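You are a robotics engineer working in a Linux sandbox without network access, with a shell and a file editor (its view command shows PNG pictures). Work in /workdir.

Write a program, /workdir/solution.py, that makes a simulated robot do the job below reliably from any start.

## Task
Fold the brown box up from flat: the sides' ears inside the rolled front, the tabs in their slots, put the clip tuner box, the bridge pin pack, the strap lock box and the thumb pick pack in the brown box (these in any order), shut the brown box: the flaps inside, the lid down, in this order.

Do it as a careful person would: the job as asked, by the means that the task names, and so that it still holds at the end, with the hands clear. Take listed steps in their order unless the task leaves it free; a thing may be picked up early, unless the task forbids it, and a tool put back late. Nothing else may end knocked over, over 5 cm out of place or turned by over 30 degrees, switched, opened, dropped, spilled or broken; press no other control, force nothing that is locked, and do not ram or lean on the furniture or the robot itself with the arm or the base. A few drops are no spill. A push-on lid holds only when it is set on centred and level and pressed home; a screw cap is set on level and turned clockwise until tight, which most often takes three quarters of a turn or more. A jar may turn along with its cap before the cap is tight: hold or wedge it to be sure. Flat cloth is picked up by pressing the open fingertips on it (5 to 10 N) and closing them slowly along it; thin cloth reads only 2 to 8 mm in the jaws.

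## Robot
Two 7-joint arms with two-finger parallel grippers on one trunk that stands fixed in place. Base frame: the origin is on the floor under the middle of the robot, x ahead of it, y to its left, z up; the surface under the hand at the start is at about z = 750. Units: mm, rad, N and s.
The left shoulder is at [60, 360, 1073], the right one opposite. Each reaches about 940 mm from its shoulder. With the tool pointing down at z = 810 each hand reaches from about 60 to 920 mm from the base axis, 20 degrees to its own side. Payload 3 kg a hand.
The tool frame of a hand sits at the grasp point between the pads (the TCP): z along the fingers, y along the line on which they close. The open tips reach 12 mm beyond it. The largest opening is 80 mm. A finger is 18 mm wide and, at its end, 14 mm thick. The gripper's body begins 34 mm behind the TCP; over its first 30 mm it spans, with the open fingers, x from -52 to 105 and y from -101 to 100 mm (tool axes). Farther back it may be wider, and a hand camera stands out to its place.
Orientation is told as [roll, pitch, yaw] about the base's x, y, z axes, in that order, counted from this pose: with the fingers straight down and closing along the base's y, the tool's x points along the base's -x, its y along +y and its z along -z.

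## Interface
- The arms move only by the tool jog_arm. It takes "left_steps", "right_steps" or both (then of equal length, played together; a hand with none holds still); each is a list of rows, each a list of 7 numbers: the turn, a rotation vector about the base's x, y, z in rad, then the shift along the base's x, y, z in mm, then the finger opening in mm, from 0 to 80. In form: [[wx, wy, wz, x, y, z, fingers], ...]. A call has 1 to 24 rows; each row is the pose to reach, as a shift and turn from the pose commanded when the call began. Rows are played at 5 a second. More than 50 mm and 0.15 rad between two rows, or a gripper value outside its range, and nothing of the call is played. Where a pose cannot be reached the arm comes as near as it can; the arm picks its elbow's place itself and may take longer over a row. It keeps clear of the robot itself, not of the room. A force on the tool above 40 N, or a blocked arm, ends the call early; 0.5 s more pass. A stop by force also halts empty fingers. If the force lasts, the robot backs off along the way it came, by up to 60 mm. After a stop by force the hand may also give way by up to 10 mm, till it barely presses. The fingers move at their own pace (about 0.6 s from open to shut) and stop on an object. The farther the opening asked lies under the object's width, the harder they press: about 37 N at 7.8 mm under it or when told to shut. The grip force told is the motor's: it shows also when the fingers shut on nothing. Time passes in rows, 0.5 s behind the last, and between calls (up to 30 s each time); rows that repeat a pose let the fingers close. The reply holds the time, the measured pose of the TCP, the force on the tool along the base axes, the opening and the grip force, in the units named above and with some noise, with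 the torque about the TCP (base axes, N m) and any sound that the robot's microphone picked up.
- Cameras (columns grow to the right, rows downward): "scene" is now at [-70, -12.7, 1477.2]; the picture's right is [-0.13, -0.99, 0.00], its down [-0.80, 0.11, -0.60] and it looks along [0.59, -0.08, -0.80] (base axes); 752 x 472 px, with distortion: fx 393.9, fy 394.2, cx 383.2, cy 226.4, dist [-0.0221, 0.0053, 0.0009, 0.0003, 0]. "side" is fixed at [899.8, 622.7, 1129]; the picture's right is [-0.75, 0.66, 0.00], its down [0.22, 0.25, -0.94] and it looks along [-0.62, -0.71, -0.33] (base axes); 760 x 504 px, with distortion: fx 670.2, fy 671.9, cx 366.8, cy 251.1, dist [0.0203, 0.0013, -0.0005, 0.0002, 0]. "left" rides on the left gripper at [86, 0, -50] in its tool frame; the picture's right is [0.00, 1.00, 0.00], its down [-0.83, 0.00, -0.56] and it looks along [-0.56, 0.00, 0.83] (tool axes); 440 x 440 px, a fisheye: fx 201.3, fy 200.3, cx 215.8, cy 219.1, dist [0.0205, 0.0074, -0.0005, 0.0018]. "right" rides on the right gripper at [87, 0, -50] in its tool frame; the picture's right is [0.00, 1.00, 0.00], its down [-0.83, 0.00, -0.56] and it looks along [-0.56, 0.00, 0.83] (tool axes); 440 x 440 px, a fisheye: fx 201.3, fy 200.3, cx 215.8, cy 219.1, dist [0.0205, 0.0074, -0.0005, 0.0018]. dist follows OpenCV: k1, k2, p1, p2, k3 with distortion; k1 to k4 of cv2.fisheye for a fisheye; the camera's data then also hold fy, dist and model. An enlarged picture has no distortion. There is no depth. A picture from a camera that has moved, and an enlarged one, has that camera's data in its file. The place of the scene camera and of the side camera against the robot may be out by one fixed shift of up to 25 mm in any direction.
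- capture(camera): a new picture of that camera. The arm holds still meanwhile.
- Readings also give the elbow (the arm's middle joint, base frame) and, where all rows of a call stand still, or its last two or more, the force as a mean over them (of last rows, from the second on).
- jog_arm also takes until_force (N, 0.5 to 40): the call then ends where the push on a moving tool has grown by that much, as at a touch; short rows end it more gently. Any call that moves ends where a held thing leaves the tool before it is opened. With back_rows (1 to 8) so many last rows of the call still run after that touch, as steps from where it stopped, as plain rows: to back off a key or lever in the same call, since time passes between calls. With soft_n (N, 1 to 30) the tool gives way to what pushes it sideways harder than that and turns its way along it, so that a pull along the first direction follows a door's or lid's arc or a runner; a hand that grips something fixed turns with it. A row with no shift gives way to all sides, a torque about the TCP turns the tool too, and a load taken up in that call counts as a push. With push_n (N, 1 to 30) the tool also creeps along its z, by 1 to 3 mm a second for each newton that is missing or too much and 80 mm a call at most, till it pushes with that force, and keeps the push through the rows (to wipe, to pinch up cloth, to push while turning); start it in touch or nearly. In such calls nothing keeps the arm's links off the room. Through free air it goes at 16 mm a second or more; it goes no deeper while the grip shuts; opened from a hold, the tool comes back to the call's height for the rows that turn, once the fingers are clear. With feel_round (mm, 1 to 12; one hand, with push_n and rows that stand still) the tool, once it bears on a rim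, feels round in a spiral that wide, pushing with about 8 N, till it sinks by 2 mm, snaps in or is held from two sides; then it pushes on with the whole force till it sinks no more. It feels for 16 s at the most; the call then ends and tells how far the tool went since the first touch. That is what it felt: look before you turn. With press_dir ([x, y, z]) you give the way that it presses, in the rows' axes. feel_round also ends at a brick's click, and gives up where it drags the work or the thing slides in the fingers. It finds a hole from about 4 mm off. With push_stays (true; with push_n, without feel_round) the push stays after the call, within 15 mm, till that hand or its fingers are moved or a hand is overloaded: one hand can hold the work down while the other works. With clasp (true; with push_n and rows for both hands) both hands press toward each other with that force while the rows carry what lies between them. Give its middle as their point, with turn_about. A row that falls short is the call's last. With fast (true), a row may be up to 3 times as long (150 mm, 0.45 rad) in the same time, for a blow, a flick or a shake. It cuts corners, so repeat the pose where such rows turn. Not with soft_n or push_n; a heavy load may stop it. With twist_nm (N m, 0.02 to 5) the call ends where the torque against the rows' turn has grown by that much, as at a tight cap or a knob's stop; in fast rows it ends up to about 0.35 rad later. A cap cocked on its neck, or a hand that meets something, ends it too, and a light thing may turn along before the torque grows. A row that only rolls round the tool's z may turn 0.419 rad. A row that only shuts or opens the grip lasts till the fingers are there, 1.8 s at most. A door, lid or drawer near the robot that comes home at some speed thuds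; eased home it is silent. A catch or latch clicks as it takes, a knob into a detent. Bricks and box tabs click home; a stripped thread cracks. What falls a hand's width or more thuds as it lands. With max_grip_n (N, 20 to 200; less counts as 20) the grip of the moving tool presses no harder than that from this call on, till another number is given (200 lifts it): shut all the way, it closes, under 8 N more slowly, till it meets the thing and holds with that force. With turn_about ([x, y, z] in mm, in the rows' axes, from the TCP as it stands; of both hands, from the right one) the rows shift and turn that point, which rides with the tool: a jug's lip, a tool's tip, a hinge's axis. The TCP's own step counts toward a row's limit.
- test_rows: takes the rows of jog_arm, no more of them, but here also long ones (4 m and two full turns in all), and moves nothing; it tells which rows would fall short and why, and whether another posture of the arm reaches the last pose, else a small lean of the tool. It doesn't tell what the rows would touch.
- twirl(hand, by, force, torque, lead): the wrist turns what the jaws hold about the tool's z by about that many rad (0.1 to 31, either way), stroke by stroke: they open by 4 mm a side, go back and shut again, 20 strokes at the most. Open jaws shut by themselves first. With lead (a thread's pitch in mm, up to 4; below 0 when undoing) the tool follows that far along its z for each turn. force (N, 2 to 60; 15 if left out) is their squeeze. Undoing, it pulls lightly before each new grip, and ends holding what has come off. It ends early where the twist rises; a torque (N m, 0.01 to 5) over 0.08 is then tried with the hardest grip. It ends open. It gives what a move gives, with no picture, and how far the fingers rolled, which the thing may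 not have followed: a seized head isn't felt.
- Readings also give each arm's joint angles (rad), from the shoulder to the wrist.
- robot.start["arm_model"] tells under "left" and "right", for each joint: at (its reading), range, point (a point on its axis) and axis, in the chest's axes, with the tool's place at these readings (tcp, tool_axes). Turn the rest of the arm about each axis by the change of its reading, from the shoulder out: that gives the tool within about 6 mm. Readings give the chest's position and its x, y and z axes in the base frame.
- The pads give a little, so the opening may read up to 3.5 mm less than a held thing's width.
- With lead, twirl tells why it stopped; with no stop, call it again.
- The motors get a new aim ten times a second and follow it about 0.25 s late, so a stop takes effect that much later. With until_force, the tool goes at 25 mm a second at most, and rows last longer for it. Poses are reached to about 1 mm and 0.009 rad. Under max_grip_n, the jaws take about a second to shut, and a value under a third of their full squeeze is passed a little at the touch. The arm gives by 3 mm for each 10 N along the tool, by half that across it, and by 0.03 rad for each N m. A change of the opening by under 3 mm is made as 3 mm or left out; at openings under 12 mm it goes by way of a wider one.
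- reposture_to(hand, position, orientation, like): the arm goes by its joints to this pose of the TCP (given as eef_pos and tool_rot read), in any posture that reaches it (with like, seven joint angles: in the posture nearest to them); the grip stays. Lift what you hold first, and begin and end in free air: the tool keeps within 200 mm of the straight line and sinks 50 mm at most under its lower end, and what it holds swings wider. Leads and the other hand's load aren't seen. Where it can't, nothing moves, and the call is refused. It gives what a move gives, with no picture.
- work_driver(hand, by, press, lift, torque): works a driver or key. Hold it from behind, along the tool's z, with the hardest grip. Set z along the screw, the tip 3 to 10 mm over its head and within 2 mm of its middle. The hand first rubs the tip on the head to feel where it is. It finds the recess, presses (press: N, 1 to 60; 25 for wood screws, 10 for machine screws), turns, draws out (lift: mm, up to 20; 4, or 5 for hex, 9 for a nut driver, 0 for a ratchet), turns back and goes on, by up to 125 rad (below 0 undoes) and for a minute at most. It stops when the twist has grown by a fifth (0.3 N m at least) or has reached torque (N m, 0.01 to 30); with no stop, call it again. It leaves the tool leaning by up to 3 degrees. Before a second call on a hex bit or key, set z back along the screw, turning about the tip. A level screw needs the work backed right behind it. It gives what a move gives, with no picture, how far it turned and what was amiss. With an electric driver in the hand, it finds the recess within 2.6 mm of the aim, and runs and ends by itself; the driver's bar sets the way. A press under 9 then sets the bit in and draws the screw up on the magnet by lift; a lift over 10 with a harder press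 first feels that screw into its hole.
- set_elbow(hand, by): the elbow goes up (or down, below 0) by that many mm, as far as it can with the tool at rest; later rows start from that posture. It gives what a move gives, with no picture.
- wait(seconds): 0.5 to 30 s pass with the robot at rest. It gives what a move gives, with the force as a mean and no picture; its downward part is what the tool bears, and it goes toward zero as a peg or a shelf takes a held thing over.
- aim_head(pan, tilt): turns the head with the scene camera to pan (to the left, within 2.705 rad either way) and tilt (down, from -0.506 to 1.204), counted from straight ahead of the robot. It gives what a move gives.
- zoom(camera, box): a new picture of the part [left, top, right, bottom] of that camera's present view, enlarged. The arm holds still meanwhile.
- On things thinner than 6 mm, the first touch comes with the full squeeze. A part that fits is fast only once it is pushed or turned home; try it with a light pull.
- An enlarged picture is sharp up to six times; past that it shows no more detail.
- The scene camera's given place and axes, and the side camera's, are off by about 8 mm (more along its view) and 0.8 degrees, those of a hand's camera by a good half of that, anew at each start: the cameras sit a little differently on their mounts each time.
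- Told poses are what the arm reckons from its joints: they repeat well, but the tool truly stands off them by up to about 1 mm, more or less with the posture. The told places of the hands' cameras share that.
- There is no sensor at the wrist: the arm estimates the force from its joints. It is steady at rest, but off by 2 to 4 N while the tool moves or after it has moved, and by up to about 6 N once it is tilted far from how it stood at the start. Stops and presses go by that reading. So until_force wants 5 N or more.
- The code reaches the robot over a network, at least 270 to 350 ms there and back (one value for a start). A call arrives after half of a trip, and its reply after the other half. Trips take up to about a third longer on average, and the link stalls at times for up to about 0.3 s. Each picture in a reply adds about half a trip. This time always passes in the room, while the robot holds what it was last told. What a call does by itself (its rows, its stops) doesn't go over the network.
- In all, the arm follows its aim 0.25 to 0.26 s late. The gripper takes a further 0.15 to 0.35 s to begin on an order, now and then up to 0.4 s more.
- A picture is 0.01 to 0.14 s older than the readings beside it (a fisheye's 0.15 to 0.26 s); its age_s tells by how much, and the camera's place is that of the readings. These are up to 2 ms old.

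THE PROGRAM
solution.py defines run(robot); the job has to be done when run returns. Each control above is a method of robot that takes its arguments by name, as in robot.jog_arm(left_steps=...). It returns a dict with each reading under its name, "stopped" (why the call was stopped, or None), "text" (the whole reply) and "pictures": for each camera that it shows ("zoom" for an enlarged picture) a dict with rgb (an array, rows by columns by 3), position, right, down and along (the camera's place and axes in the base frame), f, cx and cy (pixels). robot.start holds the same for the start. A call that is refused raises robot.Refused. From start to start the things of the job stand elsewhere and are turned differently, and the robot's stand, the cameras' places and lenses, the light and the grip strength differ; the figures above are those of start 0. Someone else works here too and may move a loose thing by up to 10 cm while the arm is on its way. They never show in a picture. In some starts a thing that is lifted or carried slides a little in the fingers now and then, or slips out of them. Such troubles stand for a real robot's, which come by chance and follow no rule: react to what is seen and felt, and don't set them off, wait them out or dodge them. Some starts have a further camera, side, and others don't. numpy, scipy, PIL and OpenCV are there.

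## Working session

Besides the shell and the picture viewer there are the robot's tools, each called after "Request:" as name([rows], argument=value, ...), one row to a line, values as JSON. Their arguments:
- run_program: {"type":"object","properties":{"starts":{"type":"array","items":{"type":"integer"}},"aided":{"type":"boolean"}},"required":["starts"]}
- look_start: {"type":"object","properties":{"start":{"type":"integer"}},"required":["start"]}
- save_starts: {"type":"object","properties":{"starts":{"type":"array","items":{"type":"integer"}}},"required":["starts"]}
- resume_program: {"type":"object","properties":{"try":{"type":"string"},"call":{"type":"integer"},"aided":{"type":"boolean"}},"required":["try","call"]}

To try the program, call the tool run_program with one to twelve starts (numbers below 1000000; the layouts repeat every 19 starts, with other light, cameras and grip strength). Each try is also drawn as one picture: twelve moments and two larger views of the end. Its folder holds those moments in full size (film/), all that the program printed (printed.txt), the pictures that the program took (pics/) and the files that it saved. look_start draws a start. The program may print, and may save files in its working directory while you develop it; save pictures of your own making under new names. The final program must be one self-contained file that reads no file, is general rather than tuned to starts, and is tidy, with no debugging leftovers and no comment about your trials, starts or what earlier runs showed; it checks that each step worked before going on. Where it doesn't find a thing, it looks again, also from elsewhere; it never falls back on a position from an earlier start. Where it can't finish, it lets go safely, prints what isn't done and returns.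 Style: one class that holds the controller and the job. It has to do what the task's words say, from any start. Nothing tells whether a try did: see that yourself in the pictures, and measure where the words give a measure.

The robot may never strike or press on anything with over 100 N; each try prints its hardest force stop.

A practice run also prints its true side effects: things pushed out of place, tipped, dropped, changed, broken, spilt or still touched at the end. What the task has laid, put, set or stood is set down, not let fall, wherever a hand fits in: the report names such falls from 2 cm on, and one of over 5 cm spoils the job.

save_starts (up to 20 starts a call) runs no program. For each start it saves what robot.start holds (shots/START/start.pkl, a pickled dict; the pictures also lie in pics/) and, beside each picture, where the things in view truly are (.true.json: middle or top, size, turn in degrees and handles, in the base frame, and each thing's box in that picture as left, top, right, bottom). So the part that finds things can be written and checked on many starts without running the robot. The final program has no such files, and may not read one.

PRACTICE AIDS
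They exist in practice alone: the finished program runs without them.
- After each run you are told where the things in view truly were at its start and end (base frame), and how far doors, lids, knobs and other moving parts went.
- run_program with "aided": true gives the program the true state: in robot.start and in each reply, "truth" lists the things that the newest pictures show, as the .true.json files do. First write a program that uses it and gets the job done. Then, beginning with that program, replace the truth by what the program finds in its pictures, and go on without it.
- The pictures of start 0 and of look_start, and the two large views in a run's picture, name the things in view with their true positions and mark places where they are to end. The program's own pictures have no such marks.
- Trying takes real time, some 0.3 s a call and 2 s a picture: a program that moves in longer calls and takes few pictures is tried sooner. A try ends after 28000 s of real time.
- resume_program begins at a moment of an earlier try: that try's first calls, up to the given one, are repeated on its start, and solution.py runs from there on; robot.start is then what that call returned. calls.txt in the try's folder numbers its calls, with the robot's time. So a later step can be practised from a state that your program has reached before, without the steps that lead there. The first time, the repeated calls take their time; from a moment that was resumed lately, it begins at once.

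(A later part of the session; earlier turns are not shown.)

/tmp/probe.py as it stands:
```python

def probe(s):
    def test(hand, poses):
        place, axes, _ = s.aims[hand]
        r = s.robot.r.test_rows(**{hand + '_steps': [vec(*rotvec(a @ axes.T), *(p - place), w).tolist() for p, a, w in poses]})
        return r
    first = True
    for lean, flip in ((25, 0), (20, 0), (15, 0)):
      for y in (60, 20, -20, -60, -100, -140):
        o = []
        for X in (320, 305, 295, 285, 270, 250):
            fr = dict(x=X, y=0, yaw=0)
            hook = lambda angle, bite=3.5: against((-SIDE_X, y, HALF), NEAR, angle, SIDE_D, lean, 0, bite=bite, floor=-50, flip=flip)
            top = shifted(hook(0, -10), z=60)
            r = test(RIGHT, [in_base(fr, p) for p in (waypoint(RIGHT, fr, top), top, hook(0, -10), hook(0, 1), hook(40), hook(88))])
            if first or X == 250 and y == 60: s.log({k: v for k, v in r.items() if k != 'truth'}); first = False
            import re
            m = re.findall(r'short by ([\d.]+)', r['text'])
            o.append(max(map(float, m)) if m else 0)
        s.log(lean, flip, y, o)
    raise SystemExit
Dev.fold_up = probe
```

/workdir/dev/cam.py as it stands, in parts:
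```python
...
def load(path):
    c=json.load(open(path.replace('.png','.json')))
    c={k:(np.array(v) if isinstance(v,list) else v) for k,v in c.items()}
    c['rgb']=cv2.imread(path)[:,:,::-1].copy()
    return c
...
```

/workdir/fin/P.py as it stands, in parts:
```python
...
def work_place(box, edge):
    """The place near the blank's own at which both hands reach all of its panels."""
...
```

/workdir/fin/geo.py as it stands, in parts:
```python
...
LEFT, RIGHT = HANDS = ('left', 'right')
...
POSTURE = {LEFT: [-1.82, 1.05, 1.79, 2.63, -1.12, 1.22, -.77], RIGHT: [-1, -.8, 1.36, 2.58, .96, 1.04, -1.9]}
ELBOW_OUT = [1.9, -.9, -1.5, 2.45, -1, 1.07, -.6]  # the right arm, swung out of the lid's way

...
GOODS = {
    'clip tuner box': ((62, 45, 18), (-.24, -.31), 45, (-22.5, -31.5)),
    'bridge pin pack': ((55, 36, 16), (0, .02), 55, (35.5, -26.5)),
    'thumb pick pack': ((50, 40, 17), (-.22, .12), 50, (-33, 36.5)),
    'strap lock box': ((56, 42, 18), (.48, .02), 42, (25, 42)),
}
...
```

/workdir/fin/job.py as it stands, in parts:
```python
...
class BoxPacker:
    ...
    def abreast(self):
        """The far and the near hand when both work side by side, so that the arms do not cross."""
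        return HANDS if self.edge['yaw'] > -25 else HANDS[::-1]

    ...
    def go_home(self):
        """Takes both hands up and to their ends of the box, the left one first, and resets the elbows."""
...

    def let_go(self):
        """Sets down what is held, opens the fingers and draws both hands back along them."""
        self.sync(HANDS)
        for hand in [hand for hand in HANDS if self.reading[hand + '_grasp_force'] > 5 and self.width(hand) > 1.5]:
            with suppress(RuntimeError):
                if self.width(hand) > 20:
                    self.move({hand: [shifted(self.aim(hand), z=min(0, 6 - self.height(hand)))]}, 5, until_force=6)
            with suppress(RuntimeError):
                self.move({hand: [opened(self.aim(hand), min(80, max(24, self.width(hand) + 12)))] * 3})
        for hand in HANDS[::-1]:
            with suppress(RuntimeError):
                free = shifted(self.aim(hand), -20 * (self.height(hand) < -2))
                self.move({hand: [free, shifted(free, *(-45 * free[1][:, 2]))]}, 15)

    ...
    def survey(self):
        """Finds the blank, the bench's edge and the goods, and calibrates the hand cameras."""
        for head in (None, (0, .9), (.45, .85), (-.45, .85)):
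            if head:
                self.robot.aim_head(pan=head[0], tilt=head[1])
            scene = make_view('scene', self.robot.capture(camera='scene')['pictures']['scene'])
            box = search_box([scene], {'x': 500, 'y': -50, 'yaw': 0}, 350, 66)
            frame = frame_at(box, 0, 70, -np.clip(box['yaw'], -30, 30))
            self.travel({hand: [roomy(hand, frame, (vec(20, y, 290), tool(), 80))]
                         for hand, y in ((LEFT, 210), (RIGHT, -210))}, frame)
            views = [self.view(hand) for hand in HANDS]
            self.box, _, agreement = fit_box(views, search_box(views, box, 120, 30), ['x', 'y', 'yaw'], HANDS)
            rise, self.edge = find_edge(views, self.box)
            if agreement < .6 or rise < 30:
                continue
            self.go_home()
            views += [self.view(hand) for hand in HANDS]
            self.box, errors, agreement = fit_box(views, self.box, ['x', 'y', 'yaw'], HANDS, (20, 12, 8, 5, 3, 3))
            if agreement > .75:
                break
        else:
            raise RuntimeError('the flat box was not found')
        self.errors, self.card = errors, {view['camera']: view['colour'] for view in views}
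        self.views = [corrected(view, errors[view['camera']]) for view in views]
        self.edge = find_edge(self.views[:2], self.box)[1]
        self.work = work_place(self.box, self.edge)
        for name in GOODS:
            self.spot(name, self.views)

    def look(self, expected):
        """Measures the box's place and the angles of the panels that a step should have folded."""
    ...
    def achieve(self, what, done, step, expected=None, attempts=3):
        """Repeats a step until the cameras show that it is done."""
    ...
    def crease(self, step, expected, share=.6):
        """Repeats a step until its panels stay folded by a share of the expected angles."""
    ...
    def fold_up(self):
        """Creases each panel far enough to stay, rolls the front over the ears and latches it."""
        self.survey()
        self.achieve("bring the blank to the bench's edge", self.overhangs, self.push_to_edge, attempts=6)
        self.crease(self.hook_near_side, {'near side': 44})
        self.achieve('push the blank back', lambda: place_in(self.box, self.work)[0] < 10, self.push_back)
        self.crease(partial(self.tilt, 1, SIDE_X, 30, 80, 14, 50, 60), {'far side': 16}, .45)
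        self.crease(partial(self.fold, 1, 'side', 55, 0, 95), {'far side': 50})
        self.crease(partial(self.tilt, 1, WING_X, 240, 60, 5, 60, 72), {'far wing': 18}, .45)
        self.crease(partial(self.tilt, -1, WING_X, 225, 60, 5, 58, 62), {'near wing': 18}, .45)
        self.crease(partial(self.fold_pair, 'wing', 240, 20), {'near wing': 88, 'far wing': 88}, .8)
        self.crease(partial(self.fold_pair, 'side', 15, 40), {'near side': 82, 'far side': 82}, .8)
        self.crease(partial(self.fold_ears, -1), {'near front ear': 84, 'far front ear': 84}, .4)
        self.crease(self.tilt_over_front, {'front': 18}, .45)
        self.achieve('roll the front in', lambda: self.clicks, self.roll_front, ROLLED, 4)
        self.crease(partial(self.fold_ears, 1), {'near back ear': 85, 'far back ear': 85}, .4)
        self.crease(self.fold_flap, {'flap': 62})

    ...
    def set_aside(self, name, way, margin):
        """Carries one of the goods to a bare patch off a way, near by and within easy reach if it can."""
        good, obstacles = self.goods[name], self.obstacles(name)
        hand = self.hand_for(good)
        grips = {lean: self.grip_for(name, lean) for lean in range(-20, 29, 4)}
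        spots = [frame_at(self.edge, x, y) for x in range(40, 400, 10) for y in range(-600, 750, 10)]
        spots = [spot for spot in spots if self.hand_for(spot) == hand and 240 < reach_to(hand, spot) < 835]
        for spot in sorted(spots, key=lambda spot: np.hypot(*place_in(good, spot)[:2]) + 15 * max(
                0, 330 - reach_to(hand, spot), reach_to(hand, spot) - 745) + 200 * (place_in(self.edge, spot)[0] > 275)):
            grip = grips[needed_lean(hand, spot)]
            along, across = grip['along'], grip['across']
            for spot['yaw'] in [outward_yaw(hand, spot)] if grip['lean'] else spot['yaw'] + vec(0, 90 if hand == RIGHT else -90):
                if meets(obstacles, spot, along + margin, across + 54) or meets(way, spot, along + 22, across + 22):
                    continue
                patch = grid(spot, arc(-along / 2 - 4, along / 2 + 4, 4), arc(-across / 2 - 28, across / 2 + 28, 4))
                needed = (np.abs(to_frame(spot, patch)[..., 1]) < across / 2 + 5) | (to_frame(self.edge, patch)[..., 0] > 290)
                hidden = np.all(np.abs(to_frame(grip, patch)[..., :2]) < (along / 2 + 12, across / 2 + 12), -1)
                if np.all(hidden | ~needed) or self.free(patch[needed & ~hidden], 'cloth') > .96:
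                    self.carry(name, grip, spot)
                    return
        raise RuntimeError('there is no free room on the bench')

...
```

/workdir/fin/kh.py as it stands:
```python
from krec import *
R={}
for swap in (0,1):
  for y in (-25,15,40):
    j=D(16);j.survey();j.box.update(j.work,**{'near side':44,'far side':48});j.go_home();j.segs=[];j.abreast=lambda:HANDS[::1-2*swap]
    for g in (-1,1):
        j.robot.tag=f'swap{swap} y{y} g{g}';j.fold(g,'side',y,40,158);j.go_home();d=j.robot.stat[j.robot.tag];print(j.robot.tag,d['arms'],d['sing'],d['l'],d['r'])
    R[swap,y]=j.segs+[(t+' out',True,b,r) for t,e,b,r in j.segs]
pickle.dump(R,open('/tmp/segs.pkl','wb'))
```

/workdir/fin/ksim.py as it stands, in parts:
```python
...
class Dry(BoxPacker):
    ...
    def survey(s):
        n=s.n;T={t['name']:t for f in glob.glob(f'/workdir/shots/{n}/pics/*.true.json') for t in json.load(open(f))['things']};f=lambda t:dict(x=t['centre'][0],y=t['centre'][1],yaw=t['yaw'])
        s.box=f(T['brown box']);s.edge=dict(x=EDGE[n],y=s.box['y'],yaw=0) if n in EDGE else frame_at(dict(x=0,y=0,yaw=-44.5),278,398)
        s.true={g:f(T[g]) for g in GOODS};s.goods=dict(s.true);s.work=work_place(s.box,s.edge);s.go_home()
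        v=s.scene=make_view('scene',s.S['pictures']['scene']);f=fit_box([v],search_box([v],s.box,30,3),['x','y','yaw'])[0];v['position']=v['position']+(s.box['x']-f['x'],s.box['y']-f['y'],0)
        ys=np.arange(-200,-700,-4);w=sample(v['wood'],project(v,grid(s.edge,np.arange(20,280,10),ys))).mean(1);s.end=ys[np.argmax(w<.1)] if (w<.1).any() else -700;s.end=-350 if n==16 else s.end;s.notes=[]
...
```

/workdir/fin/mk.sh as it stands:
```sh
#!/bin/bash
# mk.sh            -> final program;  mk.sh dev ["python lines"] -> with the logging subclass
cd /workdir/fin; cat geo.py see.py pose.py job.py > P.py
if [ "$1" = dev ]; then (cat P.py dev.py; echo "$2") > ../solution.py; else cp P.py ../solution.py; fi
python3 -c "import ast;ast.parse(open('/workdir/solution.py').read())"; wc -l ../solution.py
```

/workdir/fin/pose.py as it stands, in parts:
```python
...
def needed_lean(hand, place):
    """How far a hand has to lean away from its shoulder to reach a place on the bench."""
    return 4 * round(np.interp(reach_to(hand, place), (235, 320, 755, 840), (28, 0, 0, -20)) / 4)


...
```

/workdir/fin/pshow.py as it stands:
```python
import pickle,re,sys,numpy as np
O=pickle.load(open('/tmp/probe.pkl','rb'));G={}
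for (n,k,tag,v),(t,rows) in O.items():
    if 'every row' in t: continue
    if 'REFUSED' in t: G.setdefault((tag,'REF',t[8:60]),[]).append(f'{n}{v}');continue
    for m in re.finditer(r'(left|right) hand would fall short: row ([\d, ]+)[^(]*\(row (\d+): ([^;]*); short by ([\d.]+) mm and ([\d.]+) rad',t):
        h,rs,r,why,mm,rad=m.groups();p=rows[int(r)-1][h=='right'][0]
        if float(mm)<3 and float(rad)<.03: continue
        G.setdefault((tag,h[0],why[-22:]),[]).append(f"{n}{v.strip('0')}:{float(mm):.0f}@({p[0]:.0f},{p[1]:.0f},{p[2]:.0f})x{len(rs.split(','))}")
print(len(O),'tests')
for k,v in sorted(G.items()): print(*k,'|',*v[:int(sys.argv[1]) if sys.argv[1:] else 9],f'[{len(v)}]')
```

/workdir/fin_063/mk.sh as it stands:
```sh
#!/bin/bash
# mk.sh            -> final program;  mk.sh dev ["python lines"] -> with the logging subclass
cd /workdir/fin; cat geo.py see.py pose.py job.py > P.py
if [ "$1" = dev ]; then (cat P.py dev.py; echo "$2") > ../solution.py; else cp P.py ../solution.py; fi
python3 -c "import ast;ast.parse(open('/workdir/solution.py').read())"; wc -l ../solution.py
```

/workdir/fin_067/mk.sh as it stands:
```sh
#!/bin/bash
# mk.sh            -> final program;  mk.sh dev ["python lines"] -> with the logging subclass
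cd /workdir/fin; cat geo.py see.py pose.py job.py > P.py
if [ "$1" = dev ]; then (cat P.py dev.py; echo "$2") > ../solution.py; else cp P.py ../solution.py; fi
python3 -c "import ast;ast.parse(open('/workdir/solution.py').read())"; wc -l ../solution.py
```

Request:
resume_program(try="072_start6", call=282)

```text
start 6: the program ran to its end; ended at 615 s after 24 calls; force stops 0; side effects: none; picture: runs/077_start6/film.png
truly, at the start (base frame, mm): brown box middle [448.0, -22.0, 751.0], turned 26.0 degrees; clip tuner box middle [370.0, -266.0, 759.0], turned -83.0 degrees; brown box inside top [447.0, -20.0, 753.0], turned 26.0 degrees; bridge pin pack middle [451.0, 413.0, 758.0], turned -79.0 degrees; strap lock box middle [536.0, -332.0, 759.0], turned -94.0 degrees; thumb pick pack middle [565.0, 379.0, 758.0], turned 85.0 degrees; brown box inner wall middle [523.0, -178.0, 751.0], turned to 0.0 degrees (shut 90.0, open 0.0); cross screwdriver middle [645.0, 270.0, 765.0], turned -97.0 degrees; brown box wall top middle [511.0, -152.0, 751.0], turned to -0.0 degrees (shut 90.0, open 0.0); brown box right lid wing middle [423.0, 224.0, 751.0], turned to 0.0 degrees (shut 90.0, open 0.0); brown box front wall middle [499.0, -127.0, 751.0], turned to -0.0 degrees (shut 90.0, open 0.0); brown box left front ear middle [414.0, -168.0, 751.0], turned to -0.0 degrees (shut 90.0, open 0.0); brown box right back ear middle [482.0, 124.0, 751.0], turned to 0.0 degrees (shut 90.0, open 0.0); brown box right front ear middle [584.0, -87.0, 751.0], turned to -0.0 degrees (shut 90.0, open 0.0); largest hex key middle [726.0, 281.0, 765.0], turned to -0.0 degrees (shut 0.0, open 180.0); second hex key middle [732.0, 286.0, 765.0], turned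 to -0.0 degrees (shut 0.0, open 180.0)
truly, at the end (base frame, mm): brown box middle [459.0, -34.0, 751.0], turned 0.0 degrees; clip tuner box middle [436.0, -66.0, 762.0], turned 180.0 degrees; brown box inside top [459.0, -33.0, 753.0], turned 0.0 degrees; bridge pin pack middle [496.0, -60.0, 761.0], turned -89.0 degrees; strap lock box middle [483.0, 8.0, 762.0], turned 180.0 degrees; thumb pick pack middle [428.0, 2.0, 761.0], turned 91.0 degrees; brown box lid flap middle [458.0, 290.0, 772.0], turned to 62.6 degrees (shut 90.0, open 0.0); brown box wall top middle [459.0, -123.0, 802.0], turned to 86.3 degrees (shut 90.0, open 0.0); brown box front wall middle [459.0, -126.0, 777.0], turned to 89.4 degrees (shut 90.0, open 0.0); brown box right front ear middle [499.0, -123.0, 777.0], turned to 89.6 degrees (shut 90.0, open 0.0); brown box inner wall middle [459.0, -119.0, 777.0], turned to 92.9 degrees (shut 90.0, open 0.0); brown box left front ear middle [419.0, -123.0, 777.0], turned to 89.6 degrees (shut 90.0, open 0.0); brown box right lid wing middle [524.0, 197.0, 773.0], turned to 86.9 degrees (shut 90.0, open 0.0); brown box left lid wing middle [392.0, 197.0, 773.0], turned to 86.1 degrees (shut 90.0, open 0.0); brown box lid middle [458.0, 194.0, 753.0], turned to -1.4 degrees (shut 90.0, open 0.0); cross screwdriver middle [645.0, 270.0, 765.0], turned -97.0 degrees
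truly, parts that move: brown box inner wall turns from 90 (shut) to 0 (open) degrees: 0 at the start, 0 to 92.9 on the way, 92.9 at the end; brown box wall top turns from 90 (shut) to 0 (open) degrees: -0 at the start, -0 to 86.3 on the way, 86.3 at the end; brown box right lid wing turns from 90 (shut) to 0 (open) degrees: 0 at the start, 0 to 86.9 on the way, 86.9 at the end; brown box front wall turns from 90 (shut) to 0 (open) degrees: -0 at the start, -0 to 89.4 on the way, 89.4 at the end; brown box left front ear turns from 90 (shut) to 0 (open) degrees: -0 at the start, -0 to 89.6 on the way, 89.6 at the end; brown box right back ear turns from 90 (shut) to 0 (open) degrees: 0 at the start, 0 to 79.8 on the way, 79.8 at the end; brown box right front ear turns from 90 (shut) to 0 (open) degrees: -0 at the start, -0 to 89.6 on the way, 89.6 at the end; largest hex key turns from 0 (shut) to 180 (open) degrees: -0 at the start, -0 to -0 on the way, -0 at the end
Not done: folding the box up, packing the goods, shutting the box (the flat box was not found).
```

```bash
cd /workdir/fin && python3 pshow.py | sed 's/([01], -\?[0-9]*)//g' | cut -c1-200
```

```text
220 tests
far side16 r uld meet the other arm | 16:58@(-31,60,118)x2 16+:51@(-31,60,118)x2 16-:37@(-31,60,118)x1 16x:9@(-74,60,67)x3 [4]
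far side50 l uld meet the other arm | 16:103@(137,55,78)x2 16+:94@(137,55,78)x4 [2]
far side50 r uld meet the other arm | 16:89@(-16,55,84)x4 16+:86@(-16,55,84)x4 16x:96@(-16,55,84)x3 [3]
far wing18 r uld meet the other arm | 16:6@(-12,72,127)x1 16+:6@(-12,72,127)x1 16x:6@(-12,72,127)x1 [3]
flap62 l the arm is stretched | 16:8@(-0,326,261)x2 16+:16@(-0,326,261)x2 16x:24@(-0,326,261)x2 [3]
near side and 82 l uld meet the other arm | 16x:145@(131,208,140)x1 [1]
near side and 82 r uld meet the other arm | 16x:6@(-16,-8,100)x1 [1]
```

```bash
cd /workdir/fin && sed -i "s/;d=j.robot.stat\[j.robot.tag\];print(.*$//" kh.py && OMP_NUM_THREADS=1 python3 kh.py && ./mk.sh dev "$(cat probe.py)
VARIANTS={'0':(0,0,0),'x':(15,0,2),'+':(0,30,2),'-':(0,-30,2)}"
```

```text
1581 ../solution.py
```

Request:
resume_program(try="072_start6", call=282)

```text
start 6: the program ran to its end; ended at 621 s after 102 calls; force stops 0; side effects: none; picture: runs/078_start6/film.png
truly, at the start (base frame, mm): brown box middle [448.0, -22.0, 751.0], turned 26.0 degrees; clip tuner box middle [370.0, -266.0, 759.0], turned -83.0 degrees; brown box inside top [447.0, -20.0, 753.0], turned 26.0 degrees; bridge pin pack middle [451.0, 413.0, 758.0], turned -79.0 degrees; strap lock box middle [536.0, -332.0, 759.0], turned -94.0 degrees; thumb pick pack middle [565.0, 379.0, 758.0], turned 85.0 degrees; brown box inner wall middle [523.0, -178.0, 751.0], turned to 0.0 degrees (shut 90.0, open 0.0); cross screwdriver middle [645.0, 270.0, 765.0], turned -97.0 degrees; brown box wall top middle [511.0, -152.0, 751.0], turned to -0.0 degrees (shut 90.0, open 0.0); brown box right lid wing middle [423.0, 224.0, 751.0], turned to 0.0 degrees (shut 90.0, open 0.0); brown box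 front wall middle [499.0, -127.0, 751.0], turned to -0.0 degrees (shut 90.0, open 0.0); brown box left front ear middle [414.0, -168.0, 751.0], turned to -0.0 degrees (shut 90.0, open 0.0); brown box right back ear middle [482.0, 124.0, 751.0], turned to 0.0 degrees (shut 90.0, open 0.0); brown box right front ear middle [584.0, -87.0, 751.0], turned to -0.0 degrees (shut 90.0, open 0.0); largest hex key middle [726.0, 281.0, 765.0], turned to -0.0 degrees (shut 0.0, open 180.0); second hex key middle [732.0, 286.0, 765.0], turned to -0.0 degrees (shut 0.0, open 180.0)
truly, at the end (base frame, mm): brown box middle [459.0, -34.0, 751.0], turned 0.0 degrees; clip tuner box middle [436.0, -66.0, 762.0], turned 180.0 degrees; brown box inside top [459.0, -33.0, 753.0], turned 0.0 degrees; bridge pin pack middle [496.0, -60.0, 761.0], turned -89.0 degrees; strap lock box middle [483.0, 8.0, 762.0], turned 180.0 degrees; thumb pick pack middle [428.0, 2.0, 761.0], turned 91.0 degrees; brown box lid flap middle [458.0, 290.0, 772.0], turned to 62.6 degrees (shut 90.0, open 0.0); brown box wall top middle [459.0, -123.0, 802.0], turned to 86.3 degrees (shut 90.0, open 0.0); brown box front wall middle [459.0, -126.0, 777.0], turned to 89.4 degrees (shut 90.0, open 0.0); brown box inner wall middle [459.0, -119.0, 777.0], turned to 92.9 degrees (shut 90.0, open 0.0); brown box right lid wing middle [524.0, 197.0, 773.0], turned to 86.9 degrees (shut 90.0, open 0.0); brown box left lid wing middle [392.0, 197.0, 773.0], turned to 86.1 degrees (shut 90.0, open 0.0); brown box lid middle [458.0, 194.0, 753.0], turned to -1.4 degrees (shut 90.0, open 0.0); cross screwdriver middle [645.0, 270.0, 765.0], turned -97.0 degrees; brown box right side middle [528.0, -34.0, 777.0],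 turned to 89.0 degrees (shut 90.0, open 0.0); brown box left side middle [389.0, -35.0, 777.0], turned to 89.0 degrees (shut 90.0, open 0.0)
truly, parts that move: brown box inner wall turns from 90 (shut) to 0 (open) degrees: 0 at the start, 0 to 92.9 on the way, 92.9 at the end; brown box wall top turns from 90 (shut) to 0 (open) degrees: -0 at the start, -0 to 86.3 on the way, 86.3 at the end; brown box right lid wing turns from 90 (shut) to 0 (open) degrees: 0 at the start, 0 to 86.9 on the way, 86.9 at the end; brown box front wall turns from 90 (shut) to 0 (open) degrees: -0 at the start, -0 to 89.4 on the way, 89.4 at the end; brown box left front ear turns from 90 (shut) to 0 (open) degrees: -0 at the start, -0 to -0 on the way, -0 at the end; brown box right back ear turns from 90 (shut) to 0 (open) degrees: 0 at the start, 0 to 0 on the way, 0 at the end; brown box right front ear turns from 90 (shut) to 0 (open) degrees: -0 at the start, -0 to -0 on the way, -0 at the end; largest hex key turns from 0 (shut) to 180 (open) degrees: -0 at the start, -0 to -0 on the way, -0 at the end
```

```bash
cd /workdir/fin && python3 pshow.py | sed 's/([01], -\?[0-9]*)//g; s/uld meet the//' | cut -c1-170
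```

```text
96 tests
swap0 y-25 g-1 r  other arm | :9@(-58,-48,42)x2 x:10@(-58,-48,42)x2 +:12@(-58,-48,42)x2 -:21@(-41,-48,23)x1 [4]
swap0 y-25 g-1 out l  other arm | +:50@(25,-2,9)x2 [1]
swap0 y-25 g-1 out r  other arm | :9@(-58,-48,42)x2 x:9@(-58,-48,42)x2 -:23@(-41,-48,23)x1 [3]
swap0 y-25 g1 r  other arm | x:8@(-16,-48,84)x3 -:3@(-16,-48,100)x1 [2]
swap0 y-25 g1 out l  other arm | x:145@(131,168,140)x1 [1]
swap0 y-25 g1 out r  other arm | x:12@(-16,-48,84)x2 +:13@(-16,-48,84)x2 -:3@(-16,-48,84)x3 [3]
swap0 y15 g-1 r  other arm | :22@(-58,-8,42)x3 x:22@(-58,-8,42)x3 +:25@(-58,-8,42)x3 -:6@(-58,-8,42)x2 [4]
swap0 y15 g-1 out r  other arm | :24@(-58,-8,42)x3 x:24@(-58,-8,42)x3 +:26@(-58,-8,42)x3 -:6@(-58,-8,42)x2 [4]
swap0 y15 g1 r  other arm | x:12@(-16,-8,84)x3 [1]
swap0 y15 g1 out r  other arm | :34@(-16,-8,84)x2 x:38@(-16,-8,84)x2 +:39@(-16,-8,84)x2 [3]
swap0 y40 g-1 r  other arm | :6@(-81,17,47)x4 x:6@(-81,17,47)x4 +:10@(-81,17,47)x4 -:13@(-58,17,42)x2 [4]
swap0 y40 g-1 out r  other arm | :8@(-81,17,47)x4 x:7@(-81,17,47)x4 +:11@(-81,17,47)x4 -:13@(-58,17,42)x2 [4]
swap0 y40 g1 r  other arm | x:8@(-16,17,84)x3 [1]
swap0 y40 g1 out l  other arm | x:9@(106,63,100)x1 +:7@(123,63,99)x3 [2]
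swap0 y40 g1 out r  other arm | :14@(-16,17,9)x1 x:14@(-16,17,9)x1 +:34@(-16,17,46)x4 [3]
swap1 y-25 g-1 l  other arm | :27@(-41,-2,23)x1 x:24@(-41,-2,23)x1 +:3@(-58,-2,42)x2 -:17@(-41,-2,23)x1 [4]
swap1 y15 g-1 l  other arm | :3@(-58,38,42)x2 x:3@(-58,38,42)x2 +:3@(-58,38,42)x2 -:3@(-58,38,42)x2 [4]
swap1 y40 g-1 l  other arm | :3@(-58,63,42)x2 x:3@(-58,63,42)x2 +:26@(-41,63,23)x1 -:3@(-58,63,42)x2 [4]
```

```bash
cd /workdir/fin && OMP_NUM_THREADS=1 python3 krec.py 16 && python3 - <<'E'
import pickle
R=pickle.load(open('/tmp/segs.pkl','rb'))
R[16]+= [(t+' out',True,b,r) for t,e,b,r in R[16] if not e]
pickle.dump(R,open('/tmp/segs.pkl','wb'))
E
./mk.sh dev "$(cat probe.py)
VARIANTS={'0':(0,0,0),'x':(15,0,4),'+':(0,30,2),'-':(0,-30,2)}"
```

```text
{16: 26}
1581 ../solution.py
```

Request:
resume_program(try="072_start6", call=282)

```text
start 6: the program ran to its end; ended at 634 s after 142 calls; force stops 0; side effects: none; picture: runs/079_start6/film.png
truly, at the start (base frame, mm): brown box middle [448.0, -22.0, 751.0], turned 26.0 degrees; clip tuner box middle [370.0, -266.0, 759.0], turned -83.0 degrees; brown box inside top [447.0, -20.0, 753.0], turned 26.0 degrees; bridge pin pack middle [451.0, 413.0, 758.0], turned -79.0 degrees; strap lock box middle [536.0, -332.0, 759.0], turned -94.0 degrees; thumb pick pack middle [565.0, 379.0, 758.0], turned 85.0 degrees; brown box inner wall middle [523.0, -178.0, 751.0], turned to 0.0 degrees (shut 90.0, open 0.0); cross screwdriver middle [645.0, 270.0, 765.0], turned -97.0 degrees; brown box wall top middle [511.0, -152.0, 751.0], turned to -0.0 degrees (shut 90.0, open 0.0); brown box right lid wing middle [423.0, 224.0, 751.0], turned to 0.0 degrees (shut 90.0, open 0.0); brown box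 front wall middle [499.0, -127.0, 751.0], turned to -0.0 degrees (shut 90.0, open 0.0); brown box left front ear middle [414.0, -168.0, 751.0], turned to -0.0 degrees (shut 90.0, open 0.0); brown box right back ear middle [482.0, 124.0, 751.0], turned to 0.0 degrees (shut 90.0, open 0.0); brown box right front ear middle [584.0, -87.0, 751.0], turned to -0.0 degrees (shut 90.0, open 0.0); largest hex key middle [726.0, 281.0, 765.0], turned to -0.0 degrees (shut 0.0, open 180.0); second hex key middle [732.0, 286.0, 765.0], turned to -0.0 degrees (shut 0.0, open 180.0)
truly, at the end (base frame, mm): brown box middle [459.0, -34.0, 751.0], turned 0.0 degrees; clip tuner box middle [436.0, -66.0, 762.0], turned 180.0 degrees; brown box inside top [459.0, -33.0, 753.0], turned 0.0 degrees; bridge pin pack middle [496.0, -60.0, 761.0], turned -89.0 degrees; strap lock box middle [483.0, 8.0, 762.0], turned 180.0 degrees; thumb pick pack middle [428.0, 2.0, 761.0], turned 91.0 degrees; brown box lid flap middle [458.0, 290.0, 772.0], turned to 62.6 degrees (shut 90.0, open 0.0); brown box wall top middle [459.0, -123.0, 802.0], turned to 86.3 degrees (shut 90.0, open 0.0); brown box front wall middle [459.0, -126.0, 777.0], turned to 89.4 degrees (shut 90.0, open 0.0); brown box inner wall middle [459.0, -119.0, 777.0], turned to 92.9 degrees (shut 90.0, open 0.0); brown box right lid wing middle [524.0, 197.0, 773.0], turned to 86.9 degrees (shut 90.0, open 0.0); brown box left lid wing middle [392.0, 197.0, 773.0], turned to 86.1 degrees (shut 90.0, open 0.0); brown box lid middle [458.0, 194.0, 753.0], turned to -1.4 degrees (shut 90.0, open 0.0); cross screwdriver middle [645.0, 270.0, 765.0], turned -97.0 degrees; brown box right side middle [528.0, -34.0, 777.0],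 turned to 89.0 degrees (shut 90.0, open 0.0); brown box left side middle [389.0, -35.0, 777.0], turned to 89.0 degrees (shut 90.0, open 0.0)
truly, parts that move: brown box inner wall turns from 90 (shut) to 0 (open) degrees: 0 at the start, 0 to 92.9 on the way, 92.9 at the end; brown box wall top turns from 90 (shut) to 0 (open) degrees: -0 at the start, -0 to 86.3 on the way, 86.3 at the end; brown box right lid wing turns from 90 (shut) to 0 (open) degrees: 0 at the start, 0 to 86.9 on the way, 86.9 at the end; brown box front wall turns from 90 (shut) to 0 (open) degrees: -0 at the start, -0 to 89.4 on the way, 89.4 at the end; brown box left front ear turns from 90 (shut) to 0 (open) degrees: -0 at the start, -0 to -0 on the way, -0 at the end; brown box right back ear turns from 90 (shut) to 0 (open) degrees: 0 at the start, 0 to 0 on the way, 0 at the end; brown box right front ear turns from 90 (shut) to 0 (open) degrees: -0 at the start, -0 to -0 on the way, -0 at the end; largest hex key turns from 0 (shut) to 180 (open) degrees: -0 at the start, -0 to -0 on the way, -0 at the end
```

```bash
cd /workdir/fin && python3 pshow.py | sed 's/([01], -\?[0-9]*)//g; s/uld meet the//' | cut -c1-170
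```

```text
136 tests
far wing18 r  other arm | 16:9@(-12,72,127)x1 16x:7@(-12,72,127)x1 16+:9@(-12,72,127)x1 16-:6@(-12,72,127)x1 [4]
far wing18 out r  other arm | 16:7@(-12,72,127)x1 16x:6@(-12,72,127)x1 16+:7@(-12,72,127)x1 16-:4@(-12,72,127)x1 [4]
flap62 l the arm is stretched | 16+:22@(0,319,257)x3 [1]
flap62 out l the arm is stretched | 16+:22@(0,319,257)x3 [1]
near side and 82 l  other arm | 16:22@(-41,38,23)x1 16x:22@(-41,38,23)x1 16+:23@(-41,38,23)x1 16-:22@(-41,38,23)x1 [4]
near side44 out l  other arm | 16+:27@(13,24,58)x2 [1]
near wing and 88 r (1 is at the shoulder) | 16+:24@(124,217,70)x7 [1]
near wing and 88 out r the arm is stretched | 16+:24@(124,217,70)x7 [1]
roll front in90 out r  other arm | 16-:8@(-8,-91,70)x6 [1]
```

```bash
cd /workdir/fin && python3 - <<'E'
s=open('job.py').read()
s=s.replace("""        self.work = work_place(self.box, self.edge)
        for name in GOODS:
""","""        self.work = work_place(self.box, self.edge)
        if self.abreast() != HANDS:
            self.posture[RIGHT] = ELBOW_OUT
        for name in GOODS:
""")
open('job.py','w').write(s)
s=open('geo.py').read()
s=s.replace("# the right arm, swung out of the lid's way","# the right arm, swung away from the lid and the left arm")
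open('geo.py','w').write(s)
s=open('ksim.py').read()
s=s.replace("s.work=work_place(s.box,s.edge);s.go_home()","s.work=work_place(s.box,s.edge);s.go_home();s.posture[RIGHT]=POSTURE[RIGHT] if s.abreast()==HANDS else ELBOW_OUT")
open('ksim.py','w').write(s)
E
./mk.sh dev;  OMP_NUM_THREADS=1 timeout 560 python3 ksim.py 16 2>&1 | tail -30
```

```text
1559 ../solution.py
16 work(490,-41) t=756 end=-350 bridg(122,398)>(40,420)L-8 thumb(223,330)>(110,420)L-16 C336,-162++ clip (57,-285)>(280,-220)L0 thumb(110,420)>(70,390)L-8
     near side44: r=0.0,1,go_home763
     push blank bac: r=0.0,1,go_home762 err=89,push_bac1032
     far wing18: r=0.0,1,go_home762 err=171,enter749
     near wing and 88: r=0.0,1,enter749 err=540,fold1087
     roll front in90: r=0.0,2,go_home762 own=23,r,grip1125 err=429,go_home762
     near back ear 85: r=0.0,7,fold_ear1117
     flap62: r=0.0,1,fold_fla1202 err=75,fold_fla1202 sing=-0.11,r,fold_fla1202
     pack: r=0.0,1,lower1265 err=12,lower1265
```

```bash
cd /workdir/fin && python3 - <<'E'
s=open('job.py').read()
s=s.replace("""        if self.abreast() != HANDS:
            self.posture[RIGHT] = ELBOW_OUT
""","")
s=s.replace("""    def let_go(self):
""","""    def swing_elbow(self, out):
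        self.posture[RIGHT] = ELBOW_OUT if out else POSTURE[RIGHT]
        self.go_home()

    def let_go(self):
""")
s=s.replace("""        self.crease(partial(self.fold_pair, 'side', 15, 40), {'near side': 82, 'far side': 82}, .8)
""","""        self.swing_elbow(out=self.abreast() != HANDS)
        self.crease(partial(self.fold_pair, 'side', 15, 40), {'near side': 82, 'far side': 82}, .8)
        self.swing_elbow(out=False)
""")
s=s.replace("""        self.posture[RIGHT] = ELBOW_OUT
        self.go_home()
        self.achieve('raise""","""        self.swing_elbow(out=True)
        self.achieve('raise""")
open('job.py','w').write(s)
s=open('pose.py').read()
s=s.replace("(235, 320, 755, 840), (28, 0, 0, -20)","(235, 320, 755, 857), (28, 0, 0, -24)")
open('pose.py','w').write(s)
s=open('ksim.py').read()
s=s.replace(";s.posture[RIGHT]=POSTURE[RIGHT] if s.abreast()==HANDS else ELBOW_OUT","")
open('ksim.py','w').write(s)
E
sed -i 's/grips = {lean: self.grip_for(name, lean) for lean in range(-20, 29, 4)}/grips = {lean: self.grip_for(name, lean) for lean in range(-24, 29, 4)}/' job.py
./mk.sh dev;  OMP_NUM_THREADS=1 timeout 560 python3 ksim.py 16 1 2>&1 | tail -30
```

```text
1562 ../solution.py
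16 work(490,-41) t=768 end=-350 bridg(122,398)>(40,420)L-8 thumb(223,330)>(110,420)L-16 C336,-162++ clip (57,-285)>(280,-220)L0 thumb(110,420)>(70,390)L-8
     roll front in90: arms=3,roll_fro1175 r=0.0,5,go_home762 err=51,go_home763 sing=-0.56,r,go_home762
     swing lid over90: sing=-0.08,r,close_li1381
1 work(468,-79) t=555 end=-380 C336,-162++
     near back ear 85: arms=11,fold_ear1120
```

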